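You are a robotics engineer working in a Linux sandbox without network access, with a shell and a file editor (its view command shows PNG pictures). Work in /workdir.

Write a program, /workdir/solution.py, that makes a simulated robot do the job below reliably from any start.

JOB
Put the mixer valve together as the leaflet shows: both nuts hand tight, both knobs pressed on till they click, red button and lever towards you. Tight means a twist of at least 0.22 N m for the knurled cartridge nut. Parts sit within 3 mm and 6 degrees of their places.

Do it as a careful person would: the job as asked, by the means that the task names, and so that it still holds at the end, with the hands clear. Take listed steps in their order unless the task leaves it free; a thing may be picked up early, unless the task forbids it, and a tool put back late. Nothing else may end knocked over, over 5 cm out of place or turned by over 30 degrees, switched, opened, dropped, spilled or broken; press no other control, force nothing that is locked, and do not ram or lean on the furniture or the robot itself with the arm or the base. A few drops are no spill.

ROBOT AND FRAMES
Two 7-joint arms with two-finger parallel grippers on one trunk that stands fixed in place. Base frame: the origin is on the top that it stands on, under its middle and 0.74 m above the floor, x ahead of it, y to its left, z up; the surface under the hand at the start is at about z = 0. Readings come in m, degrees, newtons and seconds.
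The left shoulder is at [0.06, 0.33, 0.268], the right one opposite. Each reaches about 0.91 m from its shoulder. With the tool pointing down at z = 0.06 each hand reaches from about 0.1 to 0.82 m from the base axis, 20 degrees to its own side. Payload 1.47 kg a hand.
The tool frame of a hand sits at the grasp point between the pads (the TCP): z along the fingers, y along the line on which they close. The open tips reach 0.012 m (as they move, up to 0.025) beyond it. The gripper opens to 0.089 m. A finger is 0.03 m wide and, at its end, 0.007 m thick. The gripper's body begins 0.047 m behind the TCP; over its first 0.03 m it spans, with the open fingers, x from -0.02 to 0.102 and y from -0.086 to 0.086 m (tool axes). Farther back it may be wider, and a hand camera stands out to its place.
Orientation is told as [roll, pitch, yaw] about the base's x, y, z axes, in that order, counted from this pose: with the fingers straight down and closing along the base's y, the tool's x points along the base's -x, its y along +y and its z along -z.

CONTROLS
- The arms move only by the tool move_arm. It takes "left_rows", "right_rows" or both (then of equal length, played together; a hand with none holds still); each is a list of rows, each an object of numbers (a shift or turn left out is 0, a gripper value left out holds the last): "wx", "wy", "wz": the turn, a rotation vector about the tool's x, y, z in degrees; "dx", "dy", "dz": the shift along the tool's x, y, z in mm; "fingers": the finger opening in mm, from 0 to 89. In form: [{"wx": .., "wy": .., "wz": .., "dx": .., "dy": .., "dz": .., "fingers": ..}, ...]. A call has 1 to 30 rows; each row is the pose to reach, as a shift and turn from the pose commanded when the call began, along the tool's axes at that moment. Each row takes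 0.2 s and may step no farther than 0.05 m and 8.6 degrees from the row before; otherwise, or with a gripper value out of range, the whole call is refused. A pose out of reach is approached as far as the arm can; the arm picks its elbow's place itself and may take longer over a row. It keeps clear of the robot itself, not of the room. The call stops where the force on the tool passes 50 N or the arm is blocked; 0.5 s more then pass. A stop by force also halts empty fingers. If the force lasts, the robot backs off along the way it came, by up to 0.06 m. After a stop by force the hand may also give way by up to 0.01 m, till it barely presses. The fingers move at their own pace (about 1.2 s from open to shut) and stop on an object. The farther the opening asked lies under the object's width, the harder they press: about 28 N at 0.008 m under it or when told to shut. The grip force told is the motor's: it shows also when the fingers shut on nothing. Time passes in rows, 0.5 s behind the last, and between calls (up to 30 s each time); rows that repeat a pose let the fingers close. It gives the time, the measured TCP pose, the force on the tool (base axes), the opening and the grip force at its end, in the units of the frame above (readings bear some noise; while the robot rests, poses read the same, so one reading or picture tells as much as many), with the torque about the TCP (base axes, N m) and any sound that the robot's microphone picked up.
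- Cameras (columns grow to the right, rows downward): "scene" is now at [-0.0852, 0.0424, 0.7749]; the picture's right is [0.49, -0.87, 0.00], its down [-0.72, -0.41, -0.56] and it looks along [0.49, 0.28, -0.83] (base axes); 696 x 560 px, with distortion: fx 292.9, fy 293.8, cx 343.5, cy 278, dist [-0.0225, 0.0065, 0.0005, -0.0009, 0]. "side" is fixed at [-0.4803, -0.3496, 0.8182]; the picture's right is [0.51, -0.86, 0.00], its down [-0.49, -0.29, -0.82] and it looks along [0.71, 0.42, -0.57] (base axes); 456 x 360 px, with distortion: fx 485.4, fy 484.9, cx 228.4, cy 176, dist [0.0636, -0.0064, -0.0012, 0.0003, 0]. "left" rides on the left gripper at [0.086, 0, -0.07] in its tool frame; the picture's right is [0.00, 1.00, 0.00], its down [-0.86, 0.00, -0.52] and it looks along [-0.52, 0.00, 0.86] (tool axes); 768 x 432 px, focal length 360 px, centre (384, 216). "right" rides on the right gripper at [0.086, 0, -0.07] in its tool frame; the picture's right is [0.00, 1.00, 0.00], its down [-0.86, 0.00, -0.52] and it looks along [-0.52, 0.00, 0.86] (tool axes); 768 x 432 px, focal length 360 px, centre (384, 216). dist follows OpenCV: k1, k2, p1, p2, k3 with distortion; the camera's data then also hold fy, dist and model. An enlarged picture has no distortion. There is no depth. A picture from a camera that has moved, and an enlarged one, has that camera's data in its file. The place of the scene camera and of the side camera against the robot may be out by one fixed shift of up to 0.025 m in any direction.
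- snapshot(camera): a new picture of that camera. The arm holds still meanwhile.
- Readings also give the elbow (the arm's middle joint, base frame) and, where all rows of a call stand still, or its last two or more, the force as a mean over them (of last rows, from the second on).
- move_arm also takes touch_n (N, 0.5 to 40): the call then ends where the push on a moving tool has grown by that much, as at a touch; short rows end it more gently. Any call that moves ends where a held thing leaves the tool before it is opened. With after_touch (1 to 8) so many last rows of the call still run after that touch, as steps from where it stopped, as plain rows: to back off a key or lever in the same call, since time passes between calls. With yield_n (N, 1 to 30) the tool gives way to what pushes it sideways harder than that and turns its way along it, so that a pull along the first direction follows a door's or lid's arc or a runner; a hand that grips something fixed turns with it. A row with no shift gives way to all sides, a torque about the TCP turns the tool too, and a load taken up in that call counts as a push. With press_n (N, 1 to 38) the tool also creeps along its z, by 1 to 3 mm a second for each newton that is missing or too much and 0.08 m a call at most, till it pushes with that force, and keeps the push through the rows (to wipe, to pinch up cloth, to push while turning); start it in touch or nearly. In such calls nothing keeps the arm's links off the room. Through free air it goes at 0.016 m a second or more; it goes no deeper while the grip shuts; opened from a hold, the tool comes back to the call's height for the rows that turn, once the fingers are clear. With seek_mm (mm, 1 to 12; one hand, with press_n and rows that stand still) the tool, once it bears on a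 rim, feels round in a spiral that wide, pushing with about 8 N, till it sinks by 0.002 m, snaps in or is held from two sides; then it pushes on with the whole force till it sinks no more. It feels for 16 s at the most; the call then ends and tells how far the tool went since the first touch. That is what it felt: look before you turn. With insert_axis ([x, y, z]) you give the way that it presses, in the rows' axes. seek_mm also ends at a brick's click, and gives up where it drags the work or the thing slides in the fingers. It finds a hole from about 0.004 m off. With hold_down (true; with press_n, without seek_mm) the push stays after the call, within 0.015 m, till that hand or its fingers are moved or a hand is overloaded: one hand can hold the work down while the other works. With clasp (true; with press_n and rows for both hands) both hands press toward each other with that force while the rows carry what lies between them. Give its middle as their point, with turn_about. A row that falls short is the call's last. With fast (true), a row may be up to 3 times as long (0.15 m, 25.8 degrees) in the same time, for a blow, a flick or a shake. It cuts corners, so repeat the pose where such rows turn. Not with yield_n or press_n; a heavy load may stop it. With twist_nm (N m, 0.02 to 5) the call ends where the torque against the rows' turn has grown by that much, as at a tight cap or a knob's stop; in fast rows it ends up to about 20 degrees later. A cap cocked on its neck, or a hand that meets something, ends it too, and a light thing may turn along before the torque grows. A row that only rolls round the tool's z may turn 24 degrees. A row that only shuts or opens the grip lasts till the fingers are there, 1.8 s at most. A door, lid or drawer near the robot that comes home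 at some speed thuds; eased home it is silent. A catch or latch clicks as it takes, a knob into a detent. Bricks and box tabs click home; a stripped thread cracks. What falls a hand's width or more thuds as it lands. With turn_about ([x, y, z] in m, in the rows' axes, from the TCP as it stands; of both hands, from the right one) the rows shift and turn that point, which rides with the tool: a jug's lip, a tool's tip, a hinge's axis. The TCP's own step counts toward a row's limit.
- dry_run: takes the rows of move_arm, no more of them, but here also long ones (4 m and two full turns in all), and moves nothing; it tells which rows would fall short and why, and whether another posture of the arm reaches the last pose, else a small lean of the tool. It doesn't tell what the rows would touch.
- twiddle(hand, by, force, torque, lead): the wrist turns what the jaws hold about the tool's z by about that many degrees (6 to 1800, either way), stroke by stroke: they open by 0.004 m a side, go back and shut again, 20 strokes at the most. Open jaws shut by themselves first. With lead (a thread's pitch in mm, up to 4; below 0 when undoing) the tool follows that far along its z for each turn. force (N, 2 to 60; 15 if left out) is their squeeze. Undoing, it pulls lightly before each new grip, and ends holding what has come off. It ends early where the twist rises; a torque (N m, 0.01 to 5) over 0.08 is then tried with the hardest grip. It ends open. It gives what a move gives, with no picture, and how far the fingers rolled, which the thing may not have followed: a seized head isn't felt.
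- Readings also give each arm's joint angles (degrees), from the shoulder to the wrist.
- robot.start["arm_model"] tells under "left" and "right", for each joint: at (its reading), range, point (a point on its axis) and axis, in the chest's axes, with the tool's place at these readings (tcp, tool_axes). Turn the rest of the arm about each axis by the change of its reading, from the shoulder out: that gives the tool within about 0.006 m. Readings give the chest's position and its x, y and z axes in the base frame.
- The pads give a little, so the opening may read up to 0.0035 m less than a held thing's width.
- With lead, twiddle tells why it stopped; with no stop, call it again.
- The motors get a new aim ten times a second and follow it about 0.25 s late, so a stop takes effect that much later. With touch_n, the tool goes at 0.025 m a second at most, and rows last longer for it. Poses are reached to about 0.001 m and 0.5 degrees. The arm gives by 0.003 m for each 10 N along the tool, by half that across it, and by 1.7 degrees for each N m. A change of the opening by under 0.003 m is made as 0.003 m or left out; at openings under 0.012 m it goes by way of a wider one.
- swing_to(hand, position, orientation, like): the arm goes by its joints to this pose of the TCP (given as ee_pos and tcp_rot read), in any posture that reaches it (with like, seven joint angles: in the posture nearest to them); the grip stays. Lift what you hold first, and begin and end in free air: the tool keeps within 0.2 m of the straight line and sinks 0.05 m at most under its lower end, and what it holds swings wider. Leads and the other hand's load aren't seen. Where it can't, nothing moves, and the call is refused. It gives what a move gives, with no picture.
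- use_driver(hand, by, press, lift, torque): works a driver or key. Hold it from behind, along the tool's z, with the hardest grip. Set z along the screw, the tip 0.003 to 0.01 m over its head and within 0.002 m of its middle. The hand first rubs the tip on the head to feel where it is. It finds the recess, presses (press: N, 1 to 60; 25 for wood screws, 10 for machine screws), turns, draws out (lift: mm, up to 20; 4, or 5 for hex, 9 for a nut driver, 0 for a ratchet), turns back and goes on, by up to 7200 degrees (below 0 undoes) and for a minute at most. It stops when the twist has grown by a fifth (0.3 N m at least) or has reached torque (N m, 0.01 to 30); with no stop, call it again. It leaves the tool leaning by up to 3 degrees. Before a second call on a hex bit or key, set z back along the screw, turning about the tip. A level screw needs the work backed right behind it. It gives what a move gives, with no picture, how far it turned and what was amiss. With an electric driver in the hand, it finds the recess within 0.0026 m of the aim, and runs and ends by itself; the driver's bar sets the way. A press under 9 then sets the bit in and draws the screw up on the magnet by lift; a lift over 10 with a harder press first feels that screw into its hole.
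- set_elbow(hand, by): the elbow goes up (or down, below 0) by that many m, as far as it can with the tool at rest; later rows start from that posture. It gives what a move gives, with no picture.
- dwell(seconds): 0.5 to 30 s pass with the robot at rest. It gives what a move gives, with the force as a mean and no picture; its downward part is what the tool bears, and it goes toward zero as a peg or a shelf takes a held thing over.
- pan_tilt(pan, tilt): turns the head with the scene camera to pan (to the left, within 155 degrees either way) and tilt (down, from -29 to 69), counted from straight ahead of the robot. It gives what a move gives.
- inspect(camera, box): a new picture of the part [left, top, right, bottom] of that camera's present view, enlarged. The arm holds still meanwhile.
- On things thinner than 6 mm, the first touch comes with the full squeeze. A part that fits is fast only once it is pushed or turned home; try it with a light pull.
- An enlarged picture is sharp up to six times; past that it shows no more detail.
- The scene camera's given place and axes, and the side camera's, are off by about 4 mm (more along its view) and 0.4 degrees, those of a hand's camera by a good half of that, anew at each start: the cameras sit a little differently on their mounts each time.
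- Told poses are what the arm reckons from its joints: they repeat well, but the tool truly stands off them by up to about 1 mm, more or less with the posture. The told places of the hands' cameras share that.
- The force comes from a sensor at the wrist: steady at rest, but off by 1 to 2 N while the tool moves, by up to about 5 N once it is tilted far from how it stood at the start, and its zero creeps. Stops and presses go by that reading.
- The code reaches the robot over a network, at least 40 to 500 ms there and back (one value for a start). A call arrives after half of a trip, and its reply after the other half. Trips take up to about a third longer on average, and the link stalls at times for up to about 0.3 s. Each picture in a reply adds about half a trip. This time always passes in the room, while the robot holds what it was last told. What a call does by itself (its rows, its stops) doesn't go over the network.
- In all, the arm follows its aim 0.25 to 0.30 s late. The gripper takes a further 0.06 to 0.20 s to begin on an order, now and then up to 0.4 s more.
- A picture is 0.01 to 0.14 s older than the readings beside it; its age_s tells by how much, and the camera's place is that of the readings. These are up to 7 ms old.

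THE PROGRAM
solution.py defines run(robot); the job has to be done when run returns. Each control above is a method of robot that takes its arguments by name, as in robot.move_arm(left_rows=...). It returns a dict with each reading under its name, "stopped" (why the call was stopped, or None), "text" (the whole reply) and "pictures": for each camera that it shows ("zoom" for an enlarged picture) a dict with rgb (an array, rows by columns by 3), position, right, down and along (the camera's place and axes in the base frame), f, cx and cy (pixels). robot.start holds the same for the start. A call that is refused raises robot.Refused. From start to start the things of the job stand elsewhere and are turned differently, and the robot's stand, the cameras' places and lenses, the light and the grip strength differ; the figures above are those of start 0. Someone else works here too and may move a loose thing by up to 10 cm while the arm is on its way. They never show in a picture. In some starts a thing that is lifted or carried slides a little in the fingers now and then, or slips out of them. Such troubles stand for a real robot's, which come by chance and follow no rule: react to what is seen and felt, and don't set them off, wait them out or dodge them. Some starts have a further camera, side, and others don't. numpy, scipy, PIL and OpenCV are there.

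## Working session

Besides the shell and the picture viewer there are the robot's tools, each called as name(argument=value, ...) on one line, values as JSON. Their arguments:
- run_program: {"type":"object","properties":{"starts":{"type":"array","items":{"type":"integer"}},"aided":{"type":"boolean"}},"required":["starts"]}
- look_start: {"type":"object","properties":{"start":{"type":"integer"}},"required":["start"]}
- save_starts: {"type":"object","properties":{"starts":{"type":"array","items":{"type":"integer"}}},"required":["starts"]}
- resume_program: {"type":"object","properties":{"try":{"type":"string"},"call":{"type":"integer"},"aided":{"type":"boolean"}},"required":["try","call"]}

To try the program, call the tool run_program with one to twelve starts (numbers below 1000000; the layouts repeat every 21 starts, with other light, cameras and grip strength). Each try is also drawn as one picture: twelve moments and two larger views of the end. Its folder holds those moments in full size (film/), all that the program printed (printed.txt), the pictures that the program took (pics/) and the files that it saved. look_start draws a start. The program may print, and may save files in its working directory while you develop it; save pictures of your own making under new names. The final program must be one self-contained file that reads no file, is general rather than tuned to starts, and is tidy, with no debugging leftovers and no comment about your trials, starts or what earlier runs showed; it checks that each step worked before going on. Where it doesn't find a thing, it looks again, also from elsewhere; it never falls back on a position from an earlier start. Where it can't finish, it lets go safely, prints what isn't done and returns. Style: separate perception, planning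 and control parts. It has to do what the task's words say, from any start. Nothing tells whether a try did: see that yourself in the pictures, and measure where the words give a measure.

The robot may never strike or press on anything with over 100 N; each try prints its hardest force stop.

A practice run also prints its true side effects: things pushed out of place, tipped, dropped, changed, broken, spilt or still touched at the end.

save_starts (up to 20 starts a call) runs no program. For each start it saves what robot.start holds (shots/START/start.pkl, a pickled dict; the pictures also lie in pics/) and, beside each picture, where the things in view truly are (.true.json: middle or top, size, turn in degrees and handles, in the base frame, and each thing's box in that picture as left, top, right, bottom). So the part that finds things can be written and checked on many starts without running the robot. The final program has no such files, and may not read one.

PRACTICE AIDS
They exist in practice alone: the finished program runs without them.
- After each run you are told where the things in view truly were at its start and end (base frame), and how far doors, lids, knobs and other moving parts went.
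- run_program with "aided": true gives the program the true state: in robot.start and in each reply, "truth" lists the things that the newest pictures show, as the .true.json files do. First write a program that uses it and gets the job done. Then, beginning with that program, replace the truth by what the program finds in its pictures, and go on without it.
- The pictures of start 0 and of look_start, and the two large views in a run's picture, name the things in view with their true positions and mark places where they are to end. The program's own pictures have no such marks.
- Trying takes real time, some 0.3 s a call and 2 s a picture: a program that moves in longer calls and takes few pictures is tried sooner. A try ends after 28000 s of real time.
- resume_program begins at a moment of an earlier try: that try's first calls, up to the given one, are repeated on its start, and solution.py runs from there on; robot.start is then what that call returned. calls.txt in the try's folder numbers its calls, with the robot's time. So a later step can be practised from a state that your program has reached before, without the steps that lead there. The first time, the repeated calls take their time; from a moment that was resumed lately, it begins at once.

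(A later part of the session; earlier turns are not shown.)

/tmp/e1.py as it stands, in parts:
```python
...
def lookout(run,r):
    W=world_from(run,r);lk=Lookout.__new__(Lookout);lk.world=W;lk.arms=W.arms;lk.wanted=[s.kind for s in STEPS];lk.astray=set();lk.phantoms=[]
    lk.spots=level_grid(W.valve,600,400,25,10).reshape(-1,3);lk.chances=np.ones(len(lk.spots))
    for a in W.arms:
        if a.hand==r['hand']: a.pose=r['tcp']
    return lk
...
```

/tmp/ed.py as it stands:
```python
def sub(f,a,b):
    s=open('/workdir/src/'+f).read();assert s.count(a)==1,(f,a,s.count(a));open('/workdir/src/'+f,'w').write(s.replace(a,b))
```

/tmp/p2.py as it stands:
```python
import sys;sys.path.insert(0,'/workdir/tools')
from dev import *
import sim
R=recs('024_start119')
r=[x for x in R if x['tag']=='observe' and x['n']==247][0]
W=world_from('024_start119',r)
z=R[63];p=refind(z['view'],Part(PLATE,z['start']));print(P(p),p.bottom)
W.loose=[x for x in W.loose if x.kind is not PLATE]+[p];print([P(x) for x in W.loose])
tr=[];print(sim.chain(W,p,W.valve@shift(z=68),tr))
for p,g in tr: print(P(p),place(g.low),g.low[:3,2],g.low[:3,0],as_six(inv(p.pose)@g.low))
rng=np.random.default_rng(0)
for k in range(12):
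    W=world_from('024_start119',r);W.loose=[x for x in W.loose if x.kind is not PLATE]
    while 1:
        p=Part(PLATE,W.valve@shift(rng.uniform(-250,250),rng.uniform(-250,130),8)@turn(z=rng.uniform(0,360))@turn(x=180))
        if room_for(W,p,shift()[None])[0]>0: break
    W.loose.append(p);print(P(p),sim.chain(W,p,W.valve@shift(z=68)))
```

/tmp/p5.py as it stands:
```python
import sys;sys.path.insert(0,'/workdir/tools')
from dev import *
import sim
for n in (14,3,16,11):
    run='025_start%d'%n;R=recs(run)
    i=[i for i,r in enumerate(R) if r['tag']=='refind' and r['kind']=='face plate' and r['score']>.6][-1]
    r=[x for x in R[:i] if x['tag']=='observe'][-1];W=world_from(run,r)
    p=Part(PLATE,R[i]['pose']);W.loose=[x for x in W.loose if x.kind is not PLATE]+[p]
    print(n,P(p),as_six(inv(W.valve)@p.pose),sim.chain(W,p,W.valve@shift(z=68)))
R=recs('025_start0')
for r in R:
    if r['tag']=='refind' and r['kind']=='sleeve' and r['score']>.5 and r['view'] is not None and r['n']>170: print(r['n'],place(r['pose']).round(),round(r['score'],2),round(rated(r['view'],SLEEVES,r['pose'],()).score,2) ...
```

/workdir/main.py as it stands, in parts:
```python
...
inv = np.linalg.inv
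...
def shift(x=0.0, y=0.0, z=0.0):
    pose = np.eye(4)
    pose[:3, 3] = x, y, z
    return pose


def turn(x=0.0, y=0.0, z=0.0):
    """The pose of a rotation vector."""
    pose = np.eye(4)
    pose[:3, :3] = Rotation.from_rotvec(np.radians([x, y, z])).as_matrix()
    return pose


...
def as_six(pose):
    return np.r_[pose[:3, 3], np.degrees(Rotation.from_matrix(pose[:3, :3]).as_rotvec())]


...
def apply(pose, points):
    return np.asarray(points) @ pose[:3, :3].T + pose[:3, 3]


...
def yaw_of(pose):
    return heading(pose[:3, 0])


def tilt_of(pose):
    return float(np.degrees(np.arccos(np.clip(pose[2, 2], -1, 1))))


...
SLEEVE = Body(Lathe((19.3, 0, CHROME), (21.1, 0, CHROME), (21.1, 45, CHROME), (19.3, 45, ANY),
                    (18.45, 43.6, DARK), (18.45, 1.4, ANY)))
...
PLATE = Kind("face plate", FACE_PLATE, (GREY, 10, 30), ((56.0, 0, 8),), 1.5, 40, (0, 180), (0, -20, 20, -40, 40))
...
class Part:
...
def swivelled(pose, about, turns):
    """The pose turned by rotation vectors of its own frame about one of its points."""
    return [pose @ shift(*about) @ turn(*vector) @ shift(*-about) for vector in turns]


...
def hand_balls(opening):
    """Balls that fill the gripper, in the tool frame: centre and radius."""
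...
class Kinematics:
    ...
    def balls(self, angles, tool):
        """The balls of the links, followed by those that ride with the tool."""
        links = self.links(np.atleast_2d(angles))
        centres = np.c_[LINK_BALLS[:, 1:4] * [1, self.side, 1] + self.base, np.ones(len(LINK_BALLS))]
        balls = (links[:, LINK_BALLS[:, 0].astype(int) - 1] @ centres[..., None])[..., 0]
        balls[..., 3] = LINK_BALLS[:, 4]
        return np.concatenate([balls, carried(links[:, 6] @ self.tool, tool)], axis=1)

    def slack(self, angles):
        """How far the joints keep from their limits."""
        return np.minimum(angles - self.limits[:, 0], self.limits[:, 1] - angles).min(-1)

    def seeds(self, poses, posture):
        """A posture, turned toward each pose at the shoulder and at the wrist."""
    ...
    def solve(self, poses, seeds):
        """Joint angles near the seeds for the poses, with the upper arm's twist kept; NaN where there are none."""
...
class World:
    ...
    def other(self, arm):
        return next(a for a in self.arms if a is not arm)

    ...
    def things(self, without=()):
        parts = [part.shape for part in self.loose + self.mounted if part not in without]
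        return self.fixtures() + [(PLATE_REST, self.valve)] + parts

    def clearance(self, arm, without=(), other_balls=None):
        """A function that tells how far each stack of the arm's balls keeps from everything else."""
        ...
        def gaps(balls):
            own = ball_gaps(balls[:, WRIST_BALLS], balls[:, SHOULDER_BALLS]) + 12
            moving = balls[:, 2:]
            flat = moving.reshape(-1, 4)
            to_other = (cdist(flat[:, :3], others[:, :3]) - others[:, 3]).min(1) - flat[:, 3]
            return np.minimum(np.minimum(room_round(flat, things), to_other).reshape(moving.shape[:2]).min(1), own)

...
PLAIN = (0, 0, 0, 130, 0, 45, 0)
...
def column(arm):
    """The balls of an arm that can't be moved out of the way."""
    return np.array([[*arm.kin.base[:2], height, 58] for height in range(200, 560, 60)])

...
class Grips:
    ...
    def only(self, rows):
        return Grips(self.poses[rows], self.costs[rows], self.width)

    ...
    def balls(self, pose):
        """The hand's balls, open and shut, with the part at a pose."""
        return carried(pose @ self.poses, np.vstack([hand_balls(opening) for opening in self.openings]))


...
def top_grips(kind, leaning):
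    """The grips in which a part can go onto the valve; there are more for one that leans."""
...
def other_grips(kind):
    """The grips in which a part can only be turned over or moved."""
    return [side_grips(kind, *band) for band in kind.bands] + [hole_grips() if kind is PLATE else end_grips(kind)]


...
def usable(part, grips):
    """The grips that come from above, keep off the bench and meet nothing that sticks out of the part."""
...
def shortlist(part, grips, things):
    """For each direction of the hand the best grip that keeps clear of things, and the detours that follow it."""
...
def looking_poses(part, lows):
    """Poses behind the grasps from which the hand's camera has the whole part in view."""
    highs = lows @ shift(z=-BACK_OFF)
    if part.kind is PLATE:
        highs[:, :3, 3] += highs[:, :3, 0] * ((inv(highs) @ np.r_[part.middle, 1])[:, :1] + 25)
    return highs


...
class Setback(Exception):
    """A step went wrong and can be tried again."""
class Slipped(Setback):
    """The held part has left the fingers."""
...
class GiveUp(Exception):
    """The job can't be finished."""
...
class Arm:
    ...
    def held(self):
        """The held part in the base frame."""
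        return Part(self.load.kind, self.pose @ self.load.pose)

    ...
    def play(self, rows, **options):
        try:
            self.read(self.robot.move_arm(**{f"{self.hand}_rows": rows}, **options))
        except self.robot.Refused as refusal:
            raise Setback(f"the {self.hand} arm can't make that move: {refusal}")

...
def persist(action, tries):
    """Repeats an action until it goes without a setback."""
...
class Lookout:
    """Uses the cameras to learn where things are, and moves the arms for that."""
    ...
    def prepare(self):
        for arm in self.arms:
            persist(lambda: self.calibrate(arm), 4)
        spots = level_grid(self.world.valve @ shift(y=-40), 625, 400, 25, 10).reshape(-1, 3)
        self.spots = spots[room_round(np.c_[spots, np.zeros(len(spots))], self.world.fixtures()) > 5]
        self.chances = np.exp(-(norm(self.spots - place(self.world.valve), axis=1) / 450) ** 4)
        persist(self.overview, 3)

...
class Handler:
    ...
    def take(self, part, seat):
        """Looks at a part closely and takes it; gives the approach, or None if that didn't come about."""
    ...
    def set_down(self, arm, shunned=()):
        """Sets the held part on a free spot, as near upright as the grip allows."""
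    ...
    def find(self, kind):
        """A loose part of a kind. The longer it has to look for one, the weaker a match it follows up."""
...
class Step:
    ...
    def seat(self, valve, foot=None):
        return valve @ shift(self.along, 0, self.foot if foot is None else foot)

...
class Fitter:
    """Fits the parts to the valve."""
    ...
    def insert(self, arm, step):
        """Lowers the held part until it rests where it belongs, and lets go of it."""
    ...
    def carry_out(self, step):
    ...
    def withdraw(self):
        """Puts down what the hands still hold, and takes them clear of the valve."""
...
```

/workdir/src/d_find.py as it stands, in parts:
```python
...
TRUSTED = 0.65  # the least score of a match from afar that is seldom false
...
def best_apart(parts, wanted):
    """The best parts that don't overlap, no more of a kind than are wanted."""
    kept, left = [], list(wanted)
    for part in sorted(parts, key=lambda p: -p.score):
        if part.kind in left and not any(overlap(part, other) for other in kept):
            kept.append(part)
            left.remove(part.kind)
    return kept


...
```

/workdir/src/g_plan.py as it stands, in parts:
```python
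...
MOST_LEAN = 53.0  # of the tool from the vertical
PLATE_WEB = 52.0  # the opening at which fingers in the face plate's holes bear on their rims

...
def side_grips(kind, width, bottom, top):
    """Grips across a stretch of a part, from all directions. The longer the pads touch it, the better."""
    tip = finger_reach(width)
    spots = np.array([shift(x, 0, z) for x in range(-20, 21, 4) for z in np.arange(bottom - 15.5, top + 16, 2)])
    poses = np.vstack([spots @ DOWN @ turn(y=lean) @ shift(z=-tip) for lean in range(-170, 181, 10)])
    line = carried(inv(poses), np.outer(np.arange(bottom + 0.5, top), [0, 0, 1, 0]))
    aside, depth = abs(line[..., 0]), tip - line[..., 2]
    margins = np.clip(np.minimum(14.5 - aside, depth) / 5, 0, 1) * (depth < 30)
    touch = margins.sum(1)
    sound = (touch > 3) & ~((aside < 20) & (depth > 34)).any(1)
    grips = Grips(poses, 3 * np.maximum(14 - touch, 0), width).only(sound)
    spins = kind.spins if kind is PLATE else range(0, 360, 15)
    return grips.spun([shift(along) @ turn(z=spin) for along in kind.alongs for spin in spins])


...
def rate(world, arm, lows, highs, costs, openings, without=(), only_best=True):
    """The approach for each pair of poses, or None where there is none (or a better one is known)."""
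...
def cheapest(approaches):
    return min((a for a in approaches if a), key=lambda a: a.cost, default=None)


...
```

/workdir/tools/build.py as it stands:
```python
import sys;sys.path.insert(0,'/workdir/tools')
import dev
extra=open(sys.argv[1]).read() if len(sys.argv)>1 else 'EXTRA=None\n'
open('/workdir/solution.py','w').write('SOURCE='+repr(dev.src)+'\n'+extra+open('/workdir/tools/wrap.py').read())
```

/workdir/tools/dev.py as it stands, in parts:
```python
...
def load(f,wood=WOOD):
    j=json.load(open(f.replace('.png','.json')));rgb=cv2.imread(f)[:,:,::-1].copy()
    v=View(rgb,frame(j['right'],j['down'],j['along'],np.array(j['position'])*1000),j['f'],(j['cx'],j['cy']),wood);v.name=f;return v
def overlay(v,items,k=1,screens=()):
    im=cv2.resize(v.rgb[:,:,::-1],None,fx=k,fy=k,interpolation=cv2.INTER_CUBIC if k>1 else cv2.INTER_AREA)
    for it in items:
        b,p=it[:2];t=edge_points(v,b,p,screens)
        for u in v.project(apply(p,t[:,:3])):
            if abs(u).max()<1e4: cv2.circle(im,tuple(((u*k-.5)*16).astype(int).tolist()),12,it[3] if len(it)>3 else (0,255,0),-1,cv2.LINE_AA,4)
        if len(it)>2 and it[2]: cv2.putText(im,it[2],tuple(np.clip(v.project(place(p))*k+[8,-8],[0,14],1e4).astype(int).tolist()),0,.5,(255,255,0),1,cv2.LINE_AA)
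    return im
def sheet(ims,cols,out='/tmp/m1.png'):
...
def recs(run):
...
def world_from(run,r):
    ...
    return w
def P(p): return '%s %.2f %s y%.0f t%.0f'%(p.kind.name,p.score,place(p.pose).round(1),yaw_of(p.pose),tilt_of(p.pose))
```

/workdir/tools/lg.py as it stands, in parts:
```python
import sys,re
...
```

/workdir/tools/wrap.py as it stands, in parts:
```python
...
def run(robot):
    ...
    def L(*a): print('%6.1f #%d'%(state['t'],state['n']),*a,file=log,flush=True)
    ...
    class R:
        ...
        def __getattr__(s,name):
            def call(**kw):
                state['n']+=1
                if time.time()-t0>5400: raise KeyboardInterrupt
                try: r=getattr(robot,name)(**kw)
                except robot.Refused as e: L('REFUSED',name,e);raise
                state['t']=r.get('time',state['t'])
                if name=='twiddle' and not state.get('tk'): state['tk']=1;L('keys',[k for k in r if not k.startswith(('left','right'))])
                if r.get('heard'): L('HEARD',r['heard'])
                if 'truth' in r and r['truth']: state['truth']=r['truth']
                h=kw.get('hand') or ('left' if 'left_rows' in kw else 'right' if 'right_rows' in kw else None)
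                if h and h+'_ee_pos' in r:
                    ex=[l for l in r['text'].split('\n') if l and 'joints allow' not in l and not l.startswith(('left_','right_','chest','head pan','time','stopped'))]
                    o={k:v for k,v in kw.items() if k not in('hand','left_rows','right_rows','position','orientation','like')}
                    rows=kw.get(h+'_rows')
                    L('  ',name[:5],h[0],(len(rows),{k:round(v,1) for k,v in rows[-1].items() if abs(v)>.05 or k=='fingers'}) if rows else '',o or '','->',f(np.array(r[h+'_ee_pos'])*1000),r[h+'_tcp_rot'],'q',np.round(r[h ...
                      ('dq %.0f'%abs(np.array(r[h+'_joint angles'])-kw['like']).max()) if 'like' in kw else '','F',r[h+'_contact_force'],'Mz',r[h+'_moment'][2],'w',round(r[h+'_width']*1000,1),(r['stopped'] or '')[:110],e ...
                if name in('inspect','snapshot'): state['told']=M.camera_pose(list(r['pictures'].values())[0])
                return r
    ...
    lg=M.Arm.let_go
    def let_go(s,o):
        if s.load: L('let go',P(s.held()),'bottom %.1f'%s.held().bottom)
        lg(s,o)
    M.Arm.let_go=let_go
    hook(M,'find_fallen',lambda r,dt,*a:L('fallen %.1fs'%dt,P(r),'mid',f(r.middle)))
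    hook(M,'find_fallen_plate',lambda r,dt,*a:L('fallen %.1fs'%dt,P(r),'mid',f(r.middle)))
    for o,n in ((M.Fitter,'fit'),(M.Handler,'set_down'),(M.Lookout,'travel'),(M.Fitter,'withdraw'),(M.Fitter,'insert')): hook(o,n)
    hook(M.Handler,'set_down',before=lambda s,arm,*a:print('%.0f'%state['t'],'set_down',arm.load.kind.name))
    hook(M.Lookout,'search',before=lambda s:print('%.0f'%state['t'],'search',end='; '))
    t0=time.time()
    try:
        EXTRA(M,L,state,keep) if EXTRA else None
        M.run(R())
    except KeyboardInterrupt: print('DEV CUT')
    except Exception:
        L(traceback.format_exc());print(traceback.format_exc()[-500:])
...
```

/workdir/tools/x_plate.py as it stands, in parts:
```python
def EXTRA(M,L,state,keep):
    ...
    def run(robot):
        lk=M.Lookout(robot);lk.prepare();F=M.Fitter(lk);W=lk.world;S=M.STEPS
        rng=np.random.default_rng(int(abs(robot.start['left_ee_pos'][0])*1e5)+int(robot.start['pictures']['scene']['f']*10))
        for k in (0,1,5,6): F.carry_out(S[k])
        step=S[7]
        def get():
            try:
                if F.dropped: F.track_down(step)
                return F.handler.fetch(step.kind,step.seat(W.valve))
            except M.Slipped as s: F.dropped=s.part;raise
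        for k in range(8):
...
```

```bash
cd /workdir && cat > /tmp/p6.py <<'E'
import sys;sys.path.insert(0,'/workdir/tools')
from dev import *
run='025_start11';R=recs(run)
i=[i for i,r in enumerate(R) if r['tag']=='refind' and r['kind']=='face plate' and r['score']>.6][-1]
r=[x for x in R[:i] if x['tag']=='observe'][-1];W=world_from(run,r)
p=Part(PLATE,R[i]['pose']);W.loose=[x for x in W.loose if x.kind is not PLATE]+[p];print([P(x) for x in W.loose])
for g in [usable(p,top_grips(PLATE,False))]+[shortlist(p,g,W.things([p]))[0] for g in other_grips(PLATE)]:
  for arm in W.arms:
    lows=p.pose@g.poses;highs=looking_poses(p,lows);kin=arm.kin
    low=kin.solve(lows,kin.seeds(lows,PLAIN));high=kin.solve(highs,np.nan_to_num(low));gaps=W.clearance(arm,[p],column(W.other(arm)))
    tool=np.vstack([hand_balls(o) for o in g.openings])
    print(arm.hand,len(lows),'lean',(180-np.degrees(np.arccos(lows[:,2,2]))).round(),'slack',kin.slack(low).round(),kin.slack(high).round(),'room',gaps(kin.balls(np.nan_to_num(low),tool)).round())
R=recs('025_start0');ims=[]
for n in (335,426,440):
    r=[r for r in R if r['tag']=='refind' and r['n']==n and r['view'] is not None]
    ims.append(overlay(r[0]['view'],[(SLEEVE,x['pose'],'%d %.2f'%(n,x['score']),(0,255,0) if k else (255,0,255)) for k,x in enumerate(r)]))
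sheet([cv2.resize(i,None,fx=.6,fy=.6,interpolation=cv2.INTER_AREA) for i in ims],3)
E
python3 /tmp/p6.py;  python3 tools/lg.py 025_start0 780 1210 | grep "refind\|EXC\|observe" | cut -c1-330 | sed -n 1,14p
```

```text
['cartridge nut 0.92 [385.4 453.4   0. ] y0 t0', 'cartridge nut 0.90 [ 205.6 -107.1    0. ] y0 t0', 'stop ring 0.90 [203.6 345.1   0. ] y0 t0', 'temperature knob 0.78 [159.1 209.    0. ] y-80 t0', 'lever knob 0.70 [422.   18.3   0. ] y0 t0', 'face plate 0.00 [230.1 375.1   0. ] y-132 t0']
left 10 lean [0. 0. 0. 0. 0. 0. 0. 0. 0. 0.] slack [ -7.  -3. -10.   0. -14.  -7.  -3. -10.   0. -14.] [ 4.  4.  4.  4.  4. -2. -2. -2. -2. -2.] room [ 13.  30.  -4.  44. -19.   7.  17.  -4.  29. -19.]
right 10 lean [0. 0. 0. 0. 0. 0. 0. 0. 0. 0.] slack [-2. nan 24. nan 36. -2. nan 24. nan 25.] [nan nan nan nan nan 23. nan 23. nan 23.] room [24. 44. 14. 44.  3.  7. 44. -0. 44. -5.]
left 0 lean [] slack [] [] room []
right 0 lean [] slack [] [] room []
left 0 lean [] slack [] [] room []
right 0 lean [] slack [] [] room []
 786.8 #318 refind sleeve 0.85 [229.7,-190.3,21.1] y81.3 t89.7 was sleeve 0.81 [230.0,-190.1,20.8] y81.1 t89.7
 786.8 #318 refind sleeve 0.84 [229.8,-190.3,21.3] y-98.6 t90.3 was sleeve 0.72 [231.3,-188.9,21.2] y-98.6 t90.3
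 793.3 #322 refind sleeve 0.56 [229.5,-206.5,24.9] y59.5 t55.6 was sleeve 0.56 [228.2,-205.9,24.8] y60.0 t55.6
 793.3 #322 refind sleeve 0.48 [231.2,-189.4,21.1] y83.7 t89.7 was sleeve 0.85 [229.7,-190.3,21.1] y81.3 t89.7
 815.6 #329 EXC in fit Setback(the fingers missed the sleeve)
 830.6 #335 refind sleeve 0.83 [305.8,450.6,29.8] y-118.0 t94.2 was sleeve 0.85 [305.4,451.1,30.1] y-118.0 t94.2
 830.6 #335 refind sleeve 0.30 [323.4,461.3,0.0] y0.0 t0.0 was sleeve 0.83 [321.3,458.1,0.0] y0.0 t0.0
 838.4 #339 refind sleeve 0.29 [302.0,446.3,30.0] y-126.9 t94.2 was sleeve 0.83 [305.8,450.6,29.8] y-118.0 t94.2
 855.8 #344 refind sleeve 0.14 [169.9,519.7,38.3] y140.3 t65.2 was sleeve 0.63 [167.4,525.4,38.2] y149.3 t65.2
 873.7 #349 refind sleeve 0.17 [470.9,847.8,32.8] y23.7 t47.9 was sleeve 0.62 [474.1,841.1,32.9] y32.1 t47.9
 884.4 #353 refind face plate 0.81 [355.6,443.3,0.0] y-26.5 t0.0 was face plate 0.79 [355.5,443.1,0.0] y-26.6 t0.0
 926.2 #370 refind sleeve 0.48 [449.7,560.9,9.5] y-51.7 t26.8 was sleeve 0.66 [444.8,562.7,9.5] y-59.2 t26.8
 941.0 #375 refind sleeve 0.48 [449.2,560.7,9.5] y-49.6 t26.6 was sleeve 0.59 [444.2,563.3,9.5] y-59.6 t26.6
 959.1 #380 refind sleeve 0.11 [689.4,646.1,22.7] y56.2 t43.8 was sleeve 0.73 [684.5,646.7,22.8] y61.8 t43.8
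```

View /tmp/m1.png

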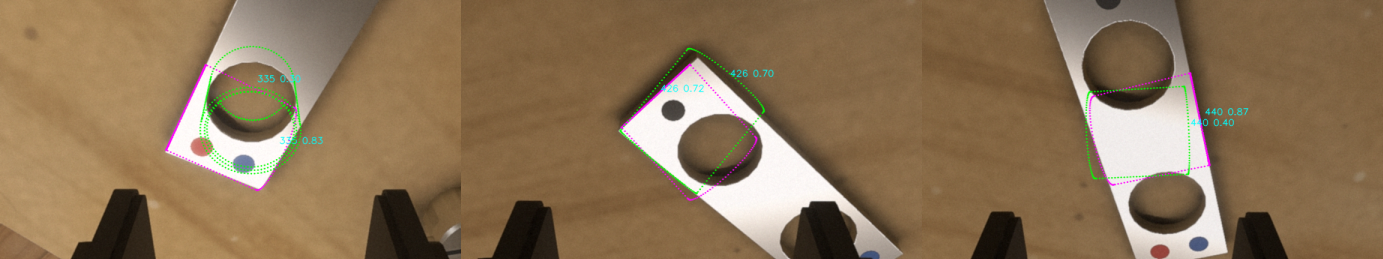

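```bash
cd /workdir && python3 - <<'E'
import sys;sys.path.insert(0,'/tmp')
from ed import sub
sub('d_find.py','''    """The best parts that don't overlap, no more of a kind than are wanted."""
    kept, left = [], list(wanted)
    for part in sorted(parts, key=lambda p: -p.score):''','''    """The best parts that don't overlap, no more of a kind than are wanted. The big plate is seldom mistaken."""
    kept, left = [], list(wanted)
    for part in sorted(parts, key=lambda p: -p.score - 0.2 * (p.kind is PLATE and p.score > TRUSTED)):''')
sub('g_plan.py','''    spots = np.array([shift(x, 0, z) for x in range(-20, 21, 4) for z in np.arange(bottom - 15.5, top + 16, 2)])
''','''    heights = np.arange(bottom - 15.5, top + 16, 1 if kind is PLATE else 2)
    spots = np.array([shift(x, 0, z) for x in range(-20, 21, 4) for z in heights])
''')
E
python3 /tmp/p5.py | head -4; python3 /tmp/p2.py | cut -c1-200 | tail -5; cat /tmp/r3.py; sed -n 1,60p tools/drops.py
```

```text
14 face plate 0.00 [385.5 235.4  18.6] y45 t156 [ -58.99  -73.86   18.6    -0.   -176.16  -36.73] (' [t156 r r654 c570 w52 lean24 q3 0 q5 -23 q6 72 0.2s] ->lean0 [t180 l r423 c140 w56 lean30 q3 0 q5 -27 q6 57 0.2s] ->lean83 [t0 l r379 c37 w56 lean0 q3 0 q5 -0 q6 24 0.1s]', 2)
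3 face plate 0.00 [380.1 248.6  28.1] y-125 t163 [-64.58 -87.14  28.11 165.63  13.1   14.95] (' [t163 l r335 c560 w52 lean17 q3 0 q5 4 q6 48 1.7s] ->lean0 [t180 l r527 c139 w56 lean30 q3 0 q5 11 q6 81 0.2s] ->lean87 [t0 l r492 c32 w56 lean0 q3 0 q5 -0 q6 33 0.1s]', 2)
16 face plate 0.00 [475.5  99.    0. ] y-134 t0 [-26.68  86.45   0.     0.     0.     1.19] (' [t0 r r597 c133 w52 lean0 q3 0 q5 0 q6 44 0.4s] ->lean0 [t0 l r505 c33 w56 lean0 q3 0 q5 -0 q6 34 0.1s]', 1)
11 face plate 0.00 [230.1 375.1   0. ] y-132 t0 [-195.08 -150.19   -0.      0.      0.    -42.11] (' [t0 l r207 c143 w56 lean20 q3 0 q5 11 q6 43 0.3s] ->lean20 [t0 l r556 c27 w56 lean0 q3 0 q5 0 q6 39 0.1s]', 1)
face plate 0.00 [598.7 246.    8. ] y-111 t180 (' [t180 l r555 c134 w56 lean30 q3 0 q5 30 q6 63 0.2s] ->lean83 [t0 l r429 c35 w56 lean0 q3 0 q5 -0 q6 28 0.1s]', 1)
face plate 0.00 [142.9 119.9   8. ] y-90 t180 (' [t180 l r225 c167 w56 lean30 q3 0 q5 -9 q6 54 0.2s] ->lean80 [t0 l r429 c35 w56 lean0 q3 0 q5 -0 q6 28 0.1s]', 1)
face plate 0.00 [156.5  56.3   8. ] y64 t180 (' [t180 r r397 c141 w56 lean30 q3 0 q5 5 q6 67 0.2s] ->lean80 [t0 l r407 c35 w56 lean0 q3 0 q5 -0 q6 26 0.1s]', 1)
face plate 0.00 [490.3 393.6   8. ] y-107 t180 (' [t180 l r420 c134 w56 lean30 q3 0 q5 -59 q6 35 0.2s] ->lean83 [t0 l r429 c35 w56 lean0 q3 0 q5 -0 q6 28 0.1s]', 1)
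face plate 0.00 [ 96.6 126.8   8. ] y176 t180 (' [t180 r r460 c135 w56 lean30 q3 0 q5 39 q6 50 0.2s] ->lean83 [t0 l r314 c41 w56 lean0 q3 0 q5 -0 q6 21 0.1s]', 1)
import sys;sys.path.insert(0,'/workdir/tools')
from sim import *
from drops import cached,vw,KEY
part=int(sys.argv[1]);sel=[int(x) for x in sys.argv[2:]]
F=pickle.load(open('/tmp/fits%d.pkl'%part,'rb')) if os.path.exists('/tmp/fits%d.pkl'%part) else {}
for i,d in enumerate(cached()):
    if i%2!=part or (sel and i not in sel): continue
    k=d['kind'];v=vw(d['near']);c=d['c'];W=world_from(d['run'],d['near'])
    if i not in F:
        spot=c*[1,1,0]
        b=find_fallen(v,k,spot+[5,-4,0],18,W.screens()) if k is not PLATE else find_fallen_plate(v,spot+[8,-6,0],36)
        F[i]=(b.pose,b.score);pickle.dump(F,open('/tmp/fits%d.pkl'%part,'wb'))
    p=Part(k,*F[i]);W.loose=[x for x in W.loose if not overlap(x,p)]+[p]
    st=[s for s in STEPS if s.kind is k][0]
    s,n=chain(W,p,st.seat(W.valve))
    import re
    if not sel: s=re.sub(r' q3 0| q5 \S+ q6 \S+| \S+s(?=\])| r\d+','',s)
    if n or k is PLATE: print(i,KEY[k.name],'e%.0f'%norm(p.middle-c),'' if k is not PLATE else '%.2f t%d'%(p.score,d['t']['tilt']),s,flush=True)
import sys;sys.path.insert(0,'/workdir/tools')
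from dev import *
NAMES={'white':WHITE,'blue':FLOW,'nut':NUTS,'ring':RING,'sleeve':SLEEVES,'plate':PLATE,'temperature':KNOB,'lever':LEVER}
KEY={v.name:k for k,v in NAMES.items()}
def drops(runs=None):
    out=[]
    for d in sorted(glob.glob('/workdir/runs/018_start*')) if runs is None else runs:
        run=os.path.basename(d);R=[r for r in recs(run) if r['tag'] in('far','near','zoom')]
        for i,r in enumerate(R):
            if r['tag']=='far' and i+2<len(R) and R[i+1]['tag']=='near':
                z=R[i+2];c=sorted([t for t in z['truth'] if KEY[r['kind']] in t['name']],key=lambda t:norm(np.array(t['centre'])*1000-z['at']))
                if c: out.append(dict(run=run,kind=KN[r['kind']],far=r,near=R[i+1],zoom=z,t=c[0],c=np.array(c[0]['centre'])*1000))
    return out
if __name__=='__main__':
    D=drops();print(len(D));ims=[]
    for i,d in enumerate(D):
        if d['kind'] is PLATE or (d['kind'] in (FLOW,RING,WHITE) and d['c'][2]<13 and i%3): continue
        v=d['zoom']['view'].near(d['c'],44,44/110);im=overlay(v,[])
        cv2.putText(im,'%d t%d z%.0f'%(i,d['t']['tilt'],d['c'][2]),(4,14),0,.5,(255,255,0),1,cv2.LINE_AA);ims.append((KINDS.index(d['kind']),im))
    sheet([im for k,im in sorted(ims,key=lambda x:x[0])],8)
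def cached():
    D=pickle.load(open('/tmp/drops.pkl','rb'))
    for d in D: d['kind']=KN[d['kind']]
    return D
def vw(r): return load(r['file'],r['wood']).posed(r['camera'])
```

```bash
cd /workdir && cat > tools/x_flip.py <<'E'
def EXTRA(M,L,state,keep):
    import numpy as np
    def run(robot):
        lk=M.Lookout(robot);lk.prepare();F=M.Fitter(lk);W=lk.world;H=F.handler;step=M.STEPS[7]
        tg,og,rd=M.top_grips,M.other_grips,M.read_dots
        def once(tag):
            def act():
                for a in W.arms:
                    if a.load: return H.set_down(a)
                ap=H.take(H.find(M.PLATE),step.seat(W.valve))
                if not ap: raise M.Setback('no take')
                print('%.0f'%state['t'],tag,'w%.0f span %.1f detours %d'%(ap.width,ap.arm.span,ap.detours));H.set_down(ap.arm)
            try: M.persist(act,3)
            except M.GiveUp as e: print(tag,'GIVEUP',e)
        def holes():
            M.top_grips=lambda k,l:tg(k,l).only([]) if k is M.PLATE else tg(k,l)
            M.other_grips=lambda k:og(k)[1:] if k is M.PLATE and not state.get('sd') else og(k)
            M.top_grips=lambda k,l:tg(k,l).only([]) if k is M.PLATE and not state.get('sd') else tg(k,l)
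            once('hole');M.top_grips,M.other_grips=tg,og
        def wrong(view,p):
            r=rd(view,p);return M.Part(M.PLATE,M.swivelled(r.pose,M.FACE_PLATE.middle,[(180,0,0)])[0],r.score)
        holes()
        for k in range(2):
            M.read_dots=wrong;once('to face down');M.read_dots=rd
            if k: holes()
            once('flip')
        try: F.carry_out(step);print('PLATE ON')
        except M.GiveUp as e: print('GIVEUP',e)
        F.withdraw()
    M.run=run
    o=M.Lookout.examine
    def ex(s,arm,part):
        r=o(s,arm,part)
        if part.kind is M.PLATE: print('[t%.0f d%.0f]'%(M.tilt_of(r.pose),M.norm(r.middle-part.middle)) if r else '[no]',end=' ')
        return r
    M.Lookout.examine=ex
E
python3 tools/build.py tools/x_flip.py
```

```text
(no output)
```

run_program(starts=[2,16,11], aided=true)

```text
start 2: the program ran to its end; ended at 436 s after 217 calls; force stops 0; side effects: none; picture: runs/026_start2/film.png
truly, at the start (base frame, m): white thermostatic cartridge middle [0.443, 0.079, 0.031], turned -45.0 degrees; chrome sleeve middle [0.365, 0.336, 0.023], turned 27.0 degrees; blue flow cartridge middle [0.575, 0.209, 0.031], turned -122.0 degrees; chrome sleeve middle [0.217, 0.02, 0.023], turned -15.0 degrees; red stop ring middle [0.138, 0.1, 0.005], turned 35.0 degrees; chrome face plate middle [0.224, 0.328, 0.005], turned -57.0 degrees; knurled cartridge nut middle [0.603, 0.275, 0.008], turned -178.0 degrees; temperature knob middle [0.527, 0.321, 0.015], turned -107.0 degrees; knurled cartridge nut middle [0.408, 0.268, 0.008], turned 157.0 degrees; lever knob middle [0.256, 0.126, 0.015], turned 82.0 degrees; leaflet middle [0.561, -0.05, 0.133], turned -143.0 degrees
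truly, at the end (base frame, m): white thermostatic cartridge middle [0.443, 0.079, 0.031], turned -45.0 degrees; chrome sleeve middle [0.365, 0.336, 0.023], turned 27.0 degrees; blue flow cartridge middle [0.575, 0.209, 0.031], turned -122.0 degrees; chrome sleeve middle [0.217, 0.02, 0.023], turned -15.0 degrees; red stop ring middle [0.138, 0.1, 0.005], turned 35.0 degrees; chrome face plate middle [0.396, 0.141, 0.073], turned -135.0 degrees; knurled cartridge nut middle [0.603, 0.275, 0.008], turned -178.0 degrees; temperature knob middle [0.527, 0.321, 0.015], turned -107.0 degrees; knurled cartridge nut middle [0.408, 0.268, 0.008], turned 157.0 degrees; lever knob middle [0.256, 0.126, 0.015], turned 82.0 degrees
[t0 d1] 52 hole w52 span 51.5 detours 1
52 set_down face plate
[t180 d0] [t180 d1] 100 to face down w56 span 56.0 detours 1
100 set_down face plate
[t180 d20] [t180 d1] 155 flip w56 span 56.0 detours 1
155 set_down face plate
[no] [t180 d0] [t180 d0] 216 to face down w56 span 56.0 detours 1
216 set_down face plate
[no] [t180 d1] [t180 d1] [t180 d0] 298 hole w52 span 51.5 detours 3
298 set_down face plate
[t180 d1] [t180 d1] 341 flip w56 span 56.0 detours 1
341 set_down face plate
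[t0 d24] [t0 d1] PLATE ON
t 435.6 real 905 cpu 127

start 16: the program ran to its end; ended at 395 s after 194 calls; force stops 0; side effects: none; picture: runs/026_start16/film.png
truly, at the start (base frame, m): white thermostatic cartridge middle [0.34, -0.021, 0.031], turned -137.0 degrees; chrome sleeve middle [0.341, 0.214, 0.023], turned -15.0 degrees; blue flow cartridge middle [0.503, 0.147, 0.031], turned -65.0 degrees; chrome sleeve middle [0.336, -0.144, 0.023], turned 64.0 degrees; red stop ring middle [0.64, 0.299, 0.005], turned -101.0 degrees; chrome face plate middle [0.372, 0.35, 0.005], turned 162.0 degrees; knurled cartridge nut middle [0.498, 0.28, 0.008], turned 178.0 degrees; temperature knob middle [0.582, 0.34, 0.015], turned -10.0 degrees; knurled cartridge nut middle [0.239, 0.107, 0.008], turned 118.0 degrees; lever knob middle [0.222, 0.001, 0.015], turned 76.0 degrees; leaflet middle [0.624, 0.013, 0.133], turned -132.0 degrees
truly, at the end (base frame, m): white thermostatic cartridge middle [0.34, -0.021, 0.031], turned -137.0 degrees; chrome sleeve middle [0.341, 0.214, 0.023], turned -15.0 degrees; blue flow cartridge middle [0.503, 0.147, 0.031], turned -65.0 degrees; chrome sleeve middle [0.336, -0.144, 0.023], turned 64.0 degrees; red stop ring middle [0.64, 0.299, 0.005], turned -101.0 degrees; chrome face plate middle [0.396, 0.141, 0.073], turned -135.0 degrees; knurled cartridge nut middle [0.498, 0.28, 0.008], turned 178.0 degrees; temperature knob middle [0.594, 0.328, 0.015], turned -12.0 degrees; knurled cartridge nut middle [0.239, 0.107, 0.008], turned 118.0 degrees; lever knob middle [0.222, 0.001, 0.015], turned 76.0 degrees
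[t0 d9] 55 hole w52 span 51.4 detours 1
55 set_down face plate
[t180 d1] [t180 d1] 96 to face down w56 span 55.9 detours 1
96 set_down face plate
[no] [t180 d0] [t180 d0] 178 flip w56 span 55.9 detours 1
178 set_down face plate
[t180 d30] [t180 d1] 234 to face down w56 span 55.9 detours 1
234 set_down face plate
[t180 d19] [t180 d0] 285 hole w52 span 51.4 detours 3
285 set_down face plate
[t180 d0] [t180 d1] 327 flip w56 span 55.9 detours 1
327 set_down face plate
[t0 d17] [t0 d0] PLATE ON
t 394.6 real 815 cpu 107

start 11: the program ran to its end; ended at 495 s after 212 calls; force stops 0; side effects: none; picture: runs/026_start11/film.png
truly, at the start (base frame, m): white thermostatic cartridge middle [0.189, 0.02, 0.031], turned -81.0 degrees; chrome sleeve middle [0.276, 0.407, 0.023], turned -114.0 degrees; blue flow cartridge middle [0.308, 0.537, 0.031], turned 115.0 degrees; chrome sleeve middle [0.419, -0.165, 0.023], turned -4.0 degrees; red stop ring middle [0.205, 0.345, 0.005], turned 80.0 degrees; chrome face plate middle [0.255, 0.17, 0.017], turned -90.0 degrees; knurled cartridge nut middle [0.385, 0.453, 0.008], turned 77.0 degrees; temperature knob middle [0.156, 0.208, 0.015], turned -80.0 degrees; knurled cartridge nut middle [0.21, -0.104, 0.008], turned -135.0 degrees; lever knob middle [0.421, 0.004, 0.015], turned -1.0 degrees; leaflet middle [0.624, 0.215, 0.133], turned -96.0 degrees
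truly, at the end (base frame, m): white thermostatic cartridge middle [0.189, 0.02, 0.031], turned -81.0 degrees; chrome sleeve middle [0.276, 0.407, 0.023], turned -114.0 degrees; blue flow cartridge middle [0.308, 0.537, 0.031], turned 115.0 degrees; chrome sleeve middle [0.419, -0.165, 0.023], turned -4.0 degrees; red stop ring middle [0.205, 0.345, 0.005], turned 80.0 degrees; chrome face plate middle [0.38, 0.18, 0.073], turned -90.0 degrees; knurled cartridge nut middle [0.385, 0.453, 0.008], turned 77.0 degrees; temperature knob middle [0.156, 0.208, 0.015], turned -80.0 degrees; knurled cartridge nut middle [0.21, -0.104, 0.008], turned -135.0 degrees; lever knob middle [0.421, 0.004, 0.015], turned -1.0 degrees
[t0 d1] 66 hole w52 span 51.6 detours 1
66 set_down face plate
[t180 d0] [t180 d1] 114 to face down w56 span 56.0 detours 1
114 set_down face plate
[t180 d28] [t180 d2] 189 flip w56 span 56.0 detours 1
189 set_down face plate
[t180 d30] [t180 d2] 274 to face down w56 span 56.0 detours 1
274 set_down face plate
[t180 d28] [t180 d1] 368 hole w52 span 51.6 detours 3
368 set_down face plate
[t180 d1] [t180 d1] 420 flip w56 span 56.0 detours 1
420 set_down face plate
[t0 d6] [t0 d0] PLATE ON
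t 494.9 real 965 cpu 107
```

```bash
cd /workdir && sed -i 's/^PLATE_WEB = 52.0/PLATE_WEB = 51.5/' src/g_plan.py && cat > tools/x_stress.py <<'E'
def EXTRA(M,L,state,keep):
    import numpy as np
    S=M.STEPS
    S[2].foot=S[3].foot=70.3;S[4].foot=S[4].rest=86.3;S[4].entry=95
    for s in S[8:]: s.foot=s.rest=96.5
    M.Fitter.screw=lambda s,step,p:None
    M.Fitter.press=lambda s,step,p:None
    KEY={M.WHITE:'white',M.FLOW:'blue',M.NUTS:'nut',M.RING:'ring',M.SLEEVES:'sleeve',M.PLATE:'plate',M.KNOB:'temperature',M.LEVER:'lever'}
    def TR(kind):
        T=state.get('truth',[]);T=T.get('things',T) if isinstance(T,dict) else T
        return [(t['centre'],t['tilt'],t['yaw']) for t in T if KEY[kind] in t['name']]
    ins=M.Fitter.insert;todo={}
    def insert(F,arm,step):
        if not todo.pop(step.name,0): return ins(F,arm,step)
        W=F.world;rng=state['rng'];ap=None
        for k in range(30):
            near=rng.random()<.7
            tgt=M.apply(W.valve,[step.along+rng.normal(0,30),rng.normal(-5,25),rng.uniform(130,150)] if near else [rng.uniform(-220,220),rng.uniform(-200,90),rng.uniform(130,170)])
            yaws=range(0,360,30) if step.kind.turns==1 else [M.yaw_of(W.valve)+rng.normal(0,18)]
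            poses=np.array([M.shift(*tgt)@M.turn(z=y)@M.turn(x=rng.normal(0,2),y=rng.normal(0,3))@M.inv(arm.load.pose) for y in yaws])
            ap=M.cheapest(M.rate(W,arm,poses,poses,np.zeros(len(poses)),[70]))
            if ap: break
        F.lookout.travel(ap)
        part=arm.held();arm.load=None;v=rng.uniform(0,8);d=M.inv(arm.pose)[:3,:3]@(W.valve[:3,1]*.5+W.valve[:3,0]*rng.uniform(-1,1))*v
        arm.play([dict(dx=d[0]*k,dy=d[1]*k,dz=d[2]*k,**({'fingers':min(85,arm.span+25)} if k>1 else {})) for k in range(1,4)])
        L('DROP',M.as_six(M.inv(W.valve)@part.pose));state['dropt']=state['t']
        e=M.Slipped(part);e.seen=1;raise e
    M.Fitter.insert=insert
    tv=M.Lookout.travel
    def travel(s,ap):
        if state.get('dropt') and state['t']-state['dropt']>400 and not any(a.load for a in s.arms): raise M.GiveUp('too long')
        return tv(s,ap)
    M.Lookout.travel=travel
    def run(robot):
        lk=M.Lookout(robot);lk.prepare();F=M.Fitter(lk);W=lk.world
        state['rng']=np.random.default_rng(int(abs(robot.start['left_ee_pos'][0])*1e5)+int(robot.start['pictures']['scene']['f']*10))
        for step in S:
            todo[step.name]=1;state['dropt']=None
            try: F.carry_out(step);print('OK',KEY[step.kind],'%.0f'%(state['t']-(state['dropt'] or state['t'])),end='; ')
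            except M.GiveUp as e:
                print('\nFAIL',step.name,e,'t',state['t']);F.dropped=None;F.handler.looks=0
                if step.kind in (M.WHITE,M.FLOW) or S.index(step)==2: return
                W.loose=[p for p in W.loose];lk.astray.discard(step.kind)
    M.run=run
    o=M.Lookout.examine
    def ex(s,arm,part):
        r=o(s,arm,part);L('TRUE',part.kind.name,TR(part.kind));return r
    M.Lookout.examine=ex
E
sed -i "s/^    hook(M.Lookout,'search',before=.*$/    hook(M.Lookout,'search',before=lambda s:print('s',end=''))/; s/before=lambda s,arm,\*a:print('%.0f'%state\['t'\],'set_down',arm.load.kind.name))/before=lambda s,arm,*a:print(' %.0f down'%state['t'],end=' '))/" tools/wrap.py && grep -n "before=lambda s" tools/wrap.py | cut -c1-150; python3 tools/build.py tools/x_stress.py
```

```text
82:    hook(M.Fitter,'carry_out',before=lambda s,step:L('=== STEP',step.name))
91:    hook(M.Handler,'set_down',before=lambda s,arm,*a:print(' %.0f down'%state['t'],end=' '))
92:    hook(M.Lookout,'search',before=lambda s:print('s',end=''))
```

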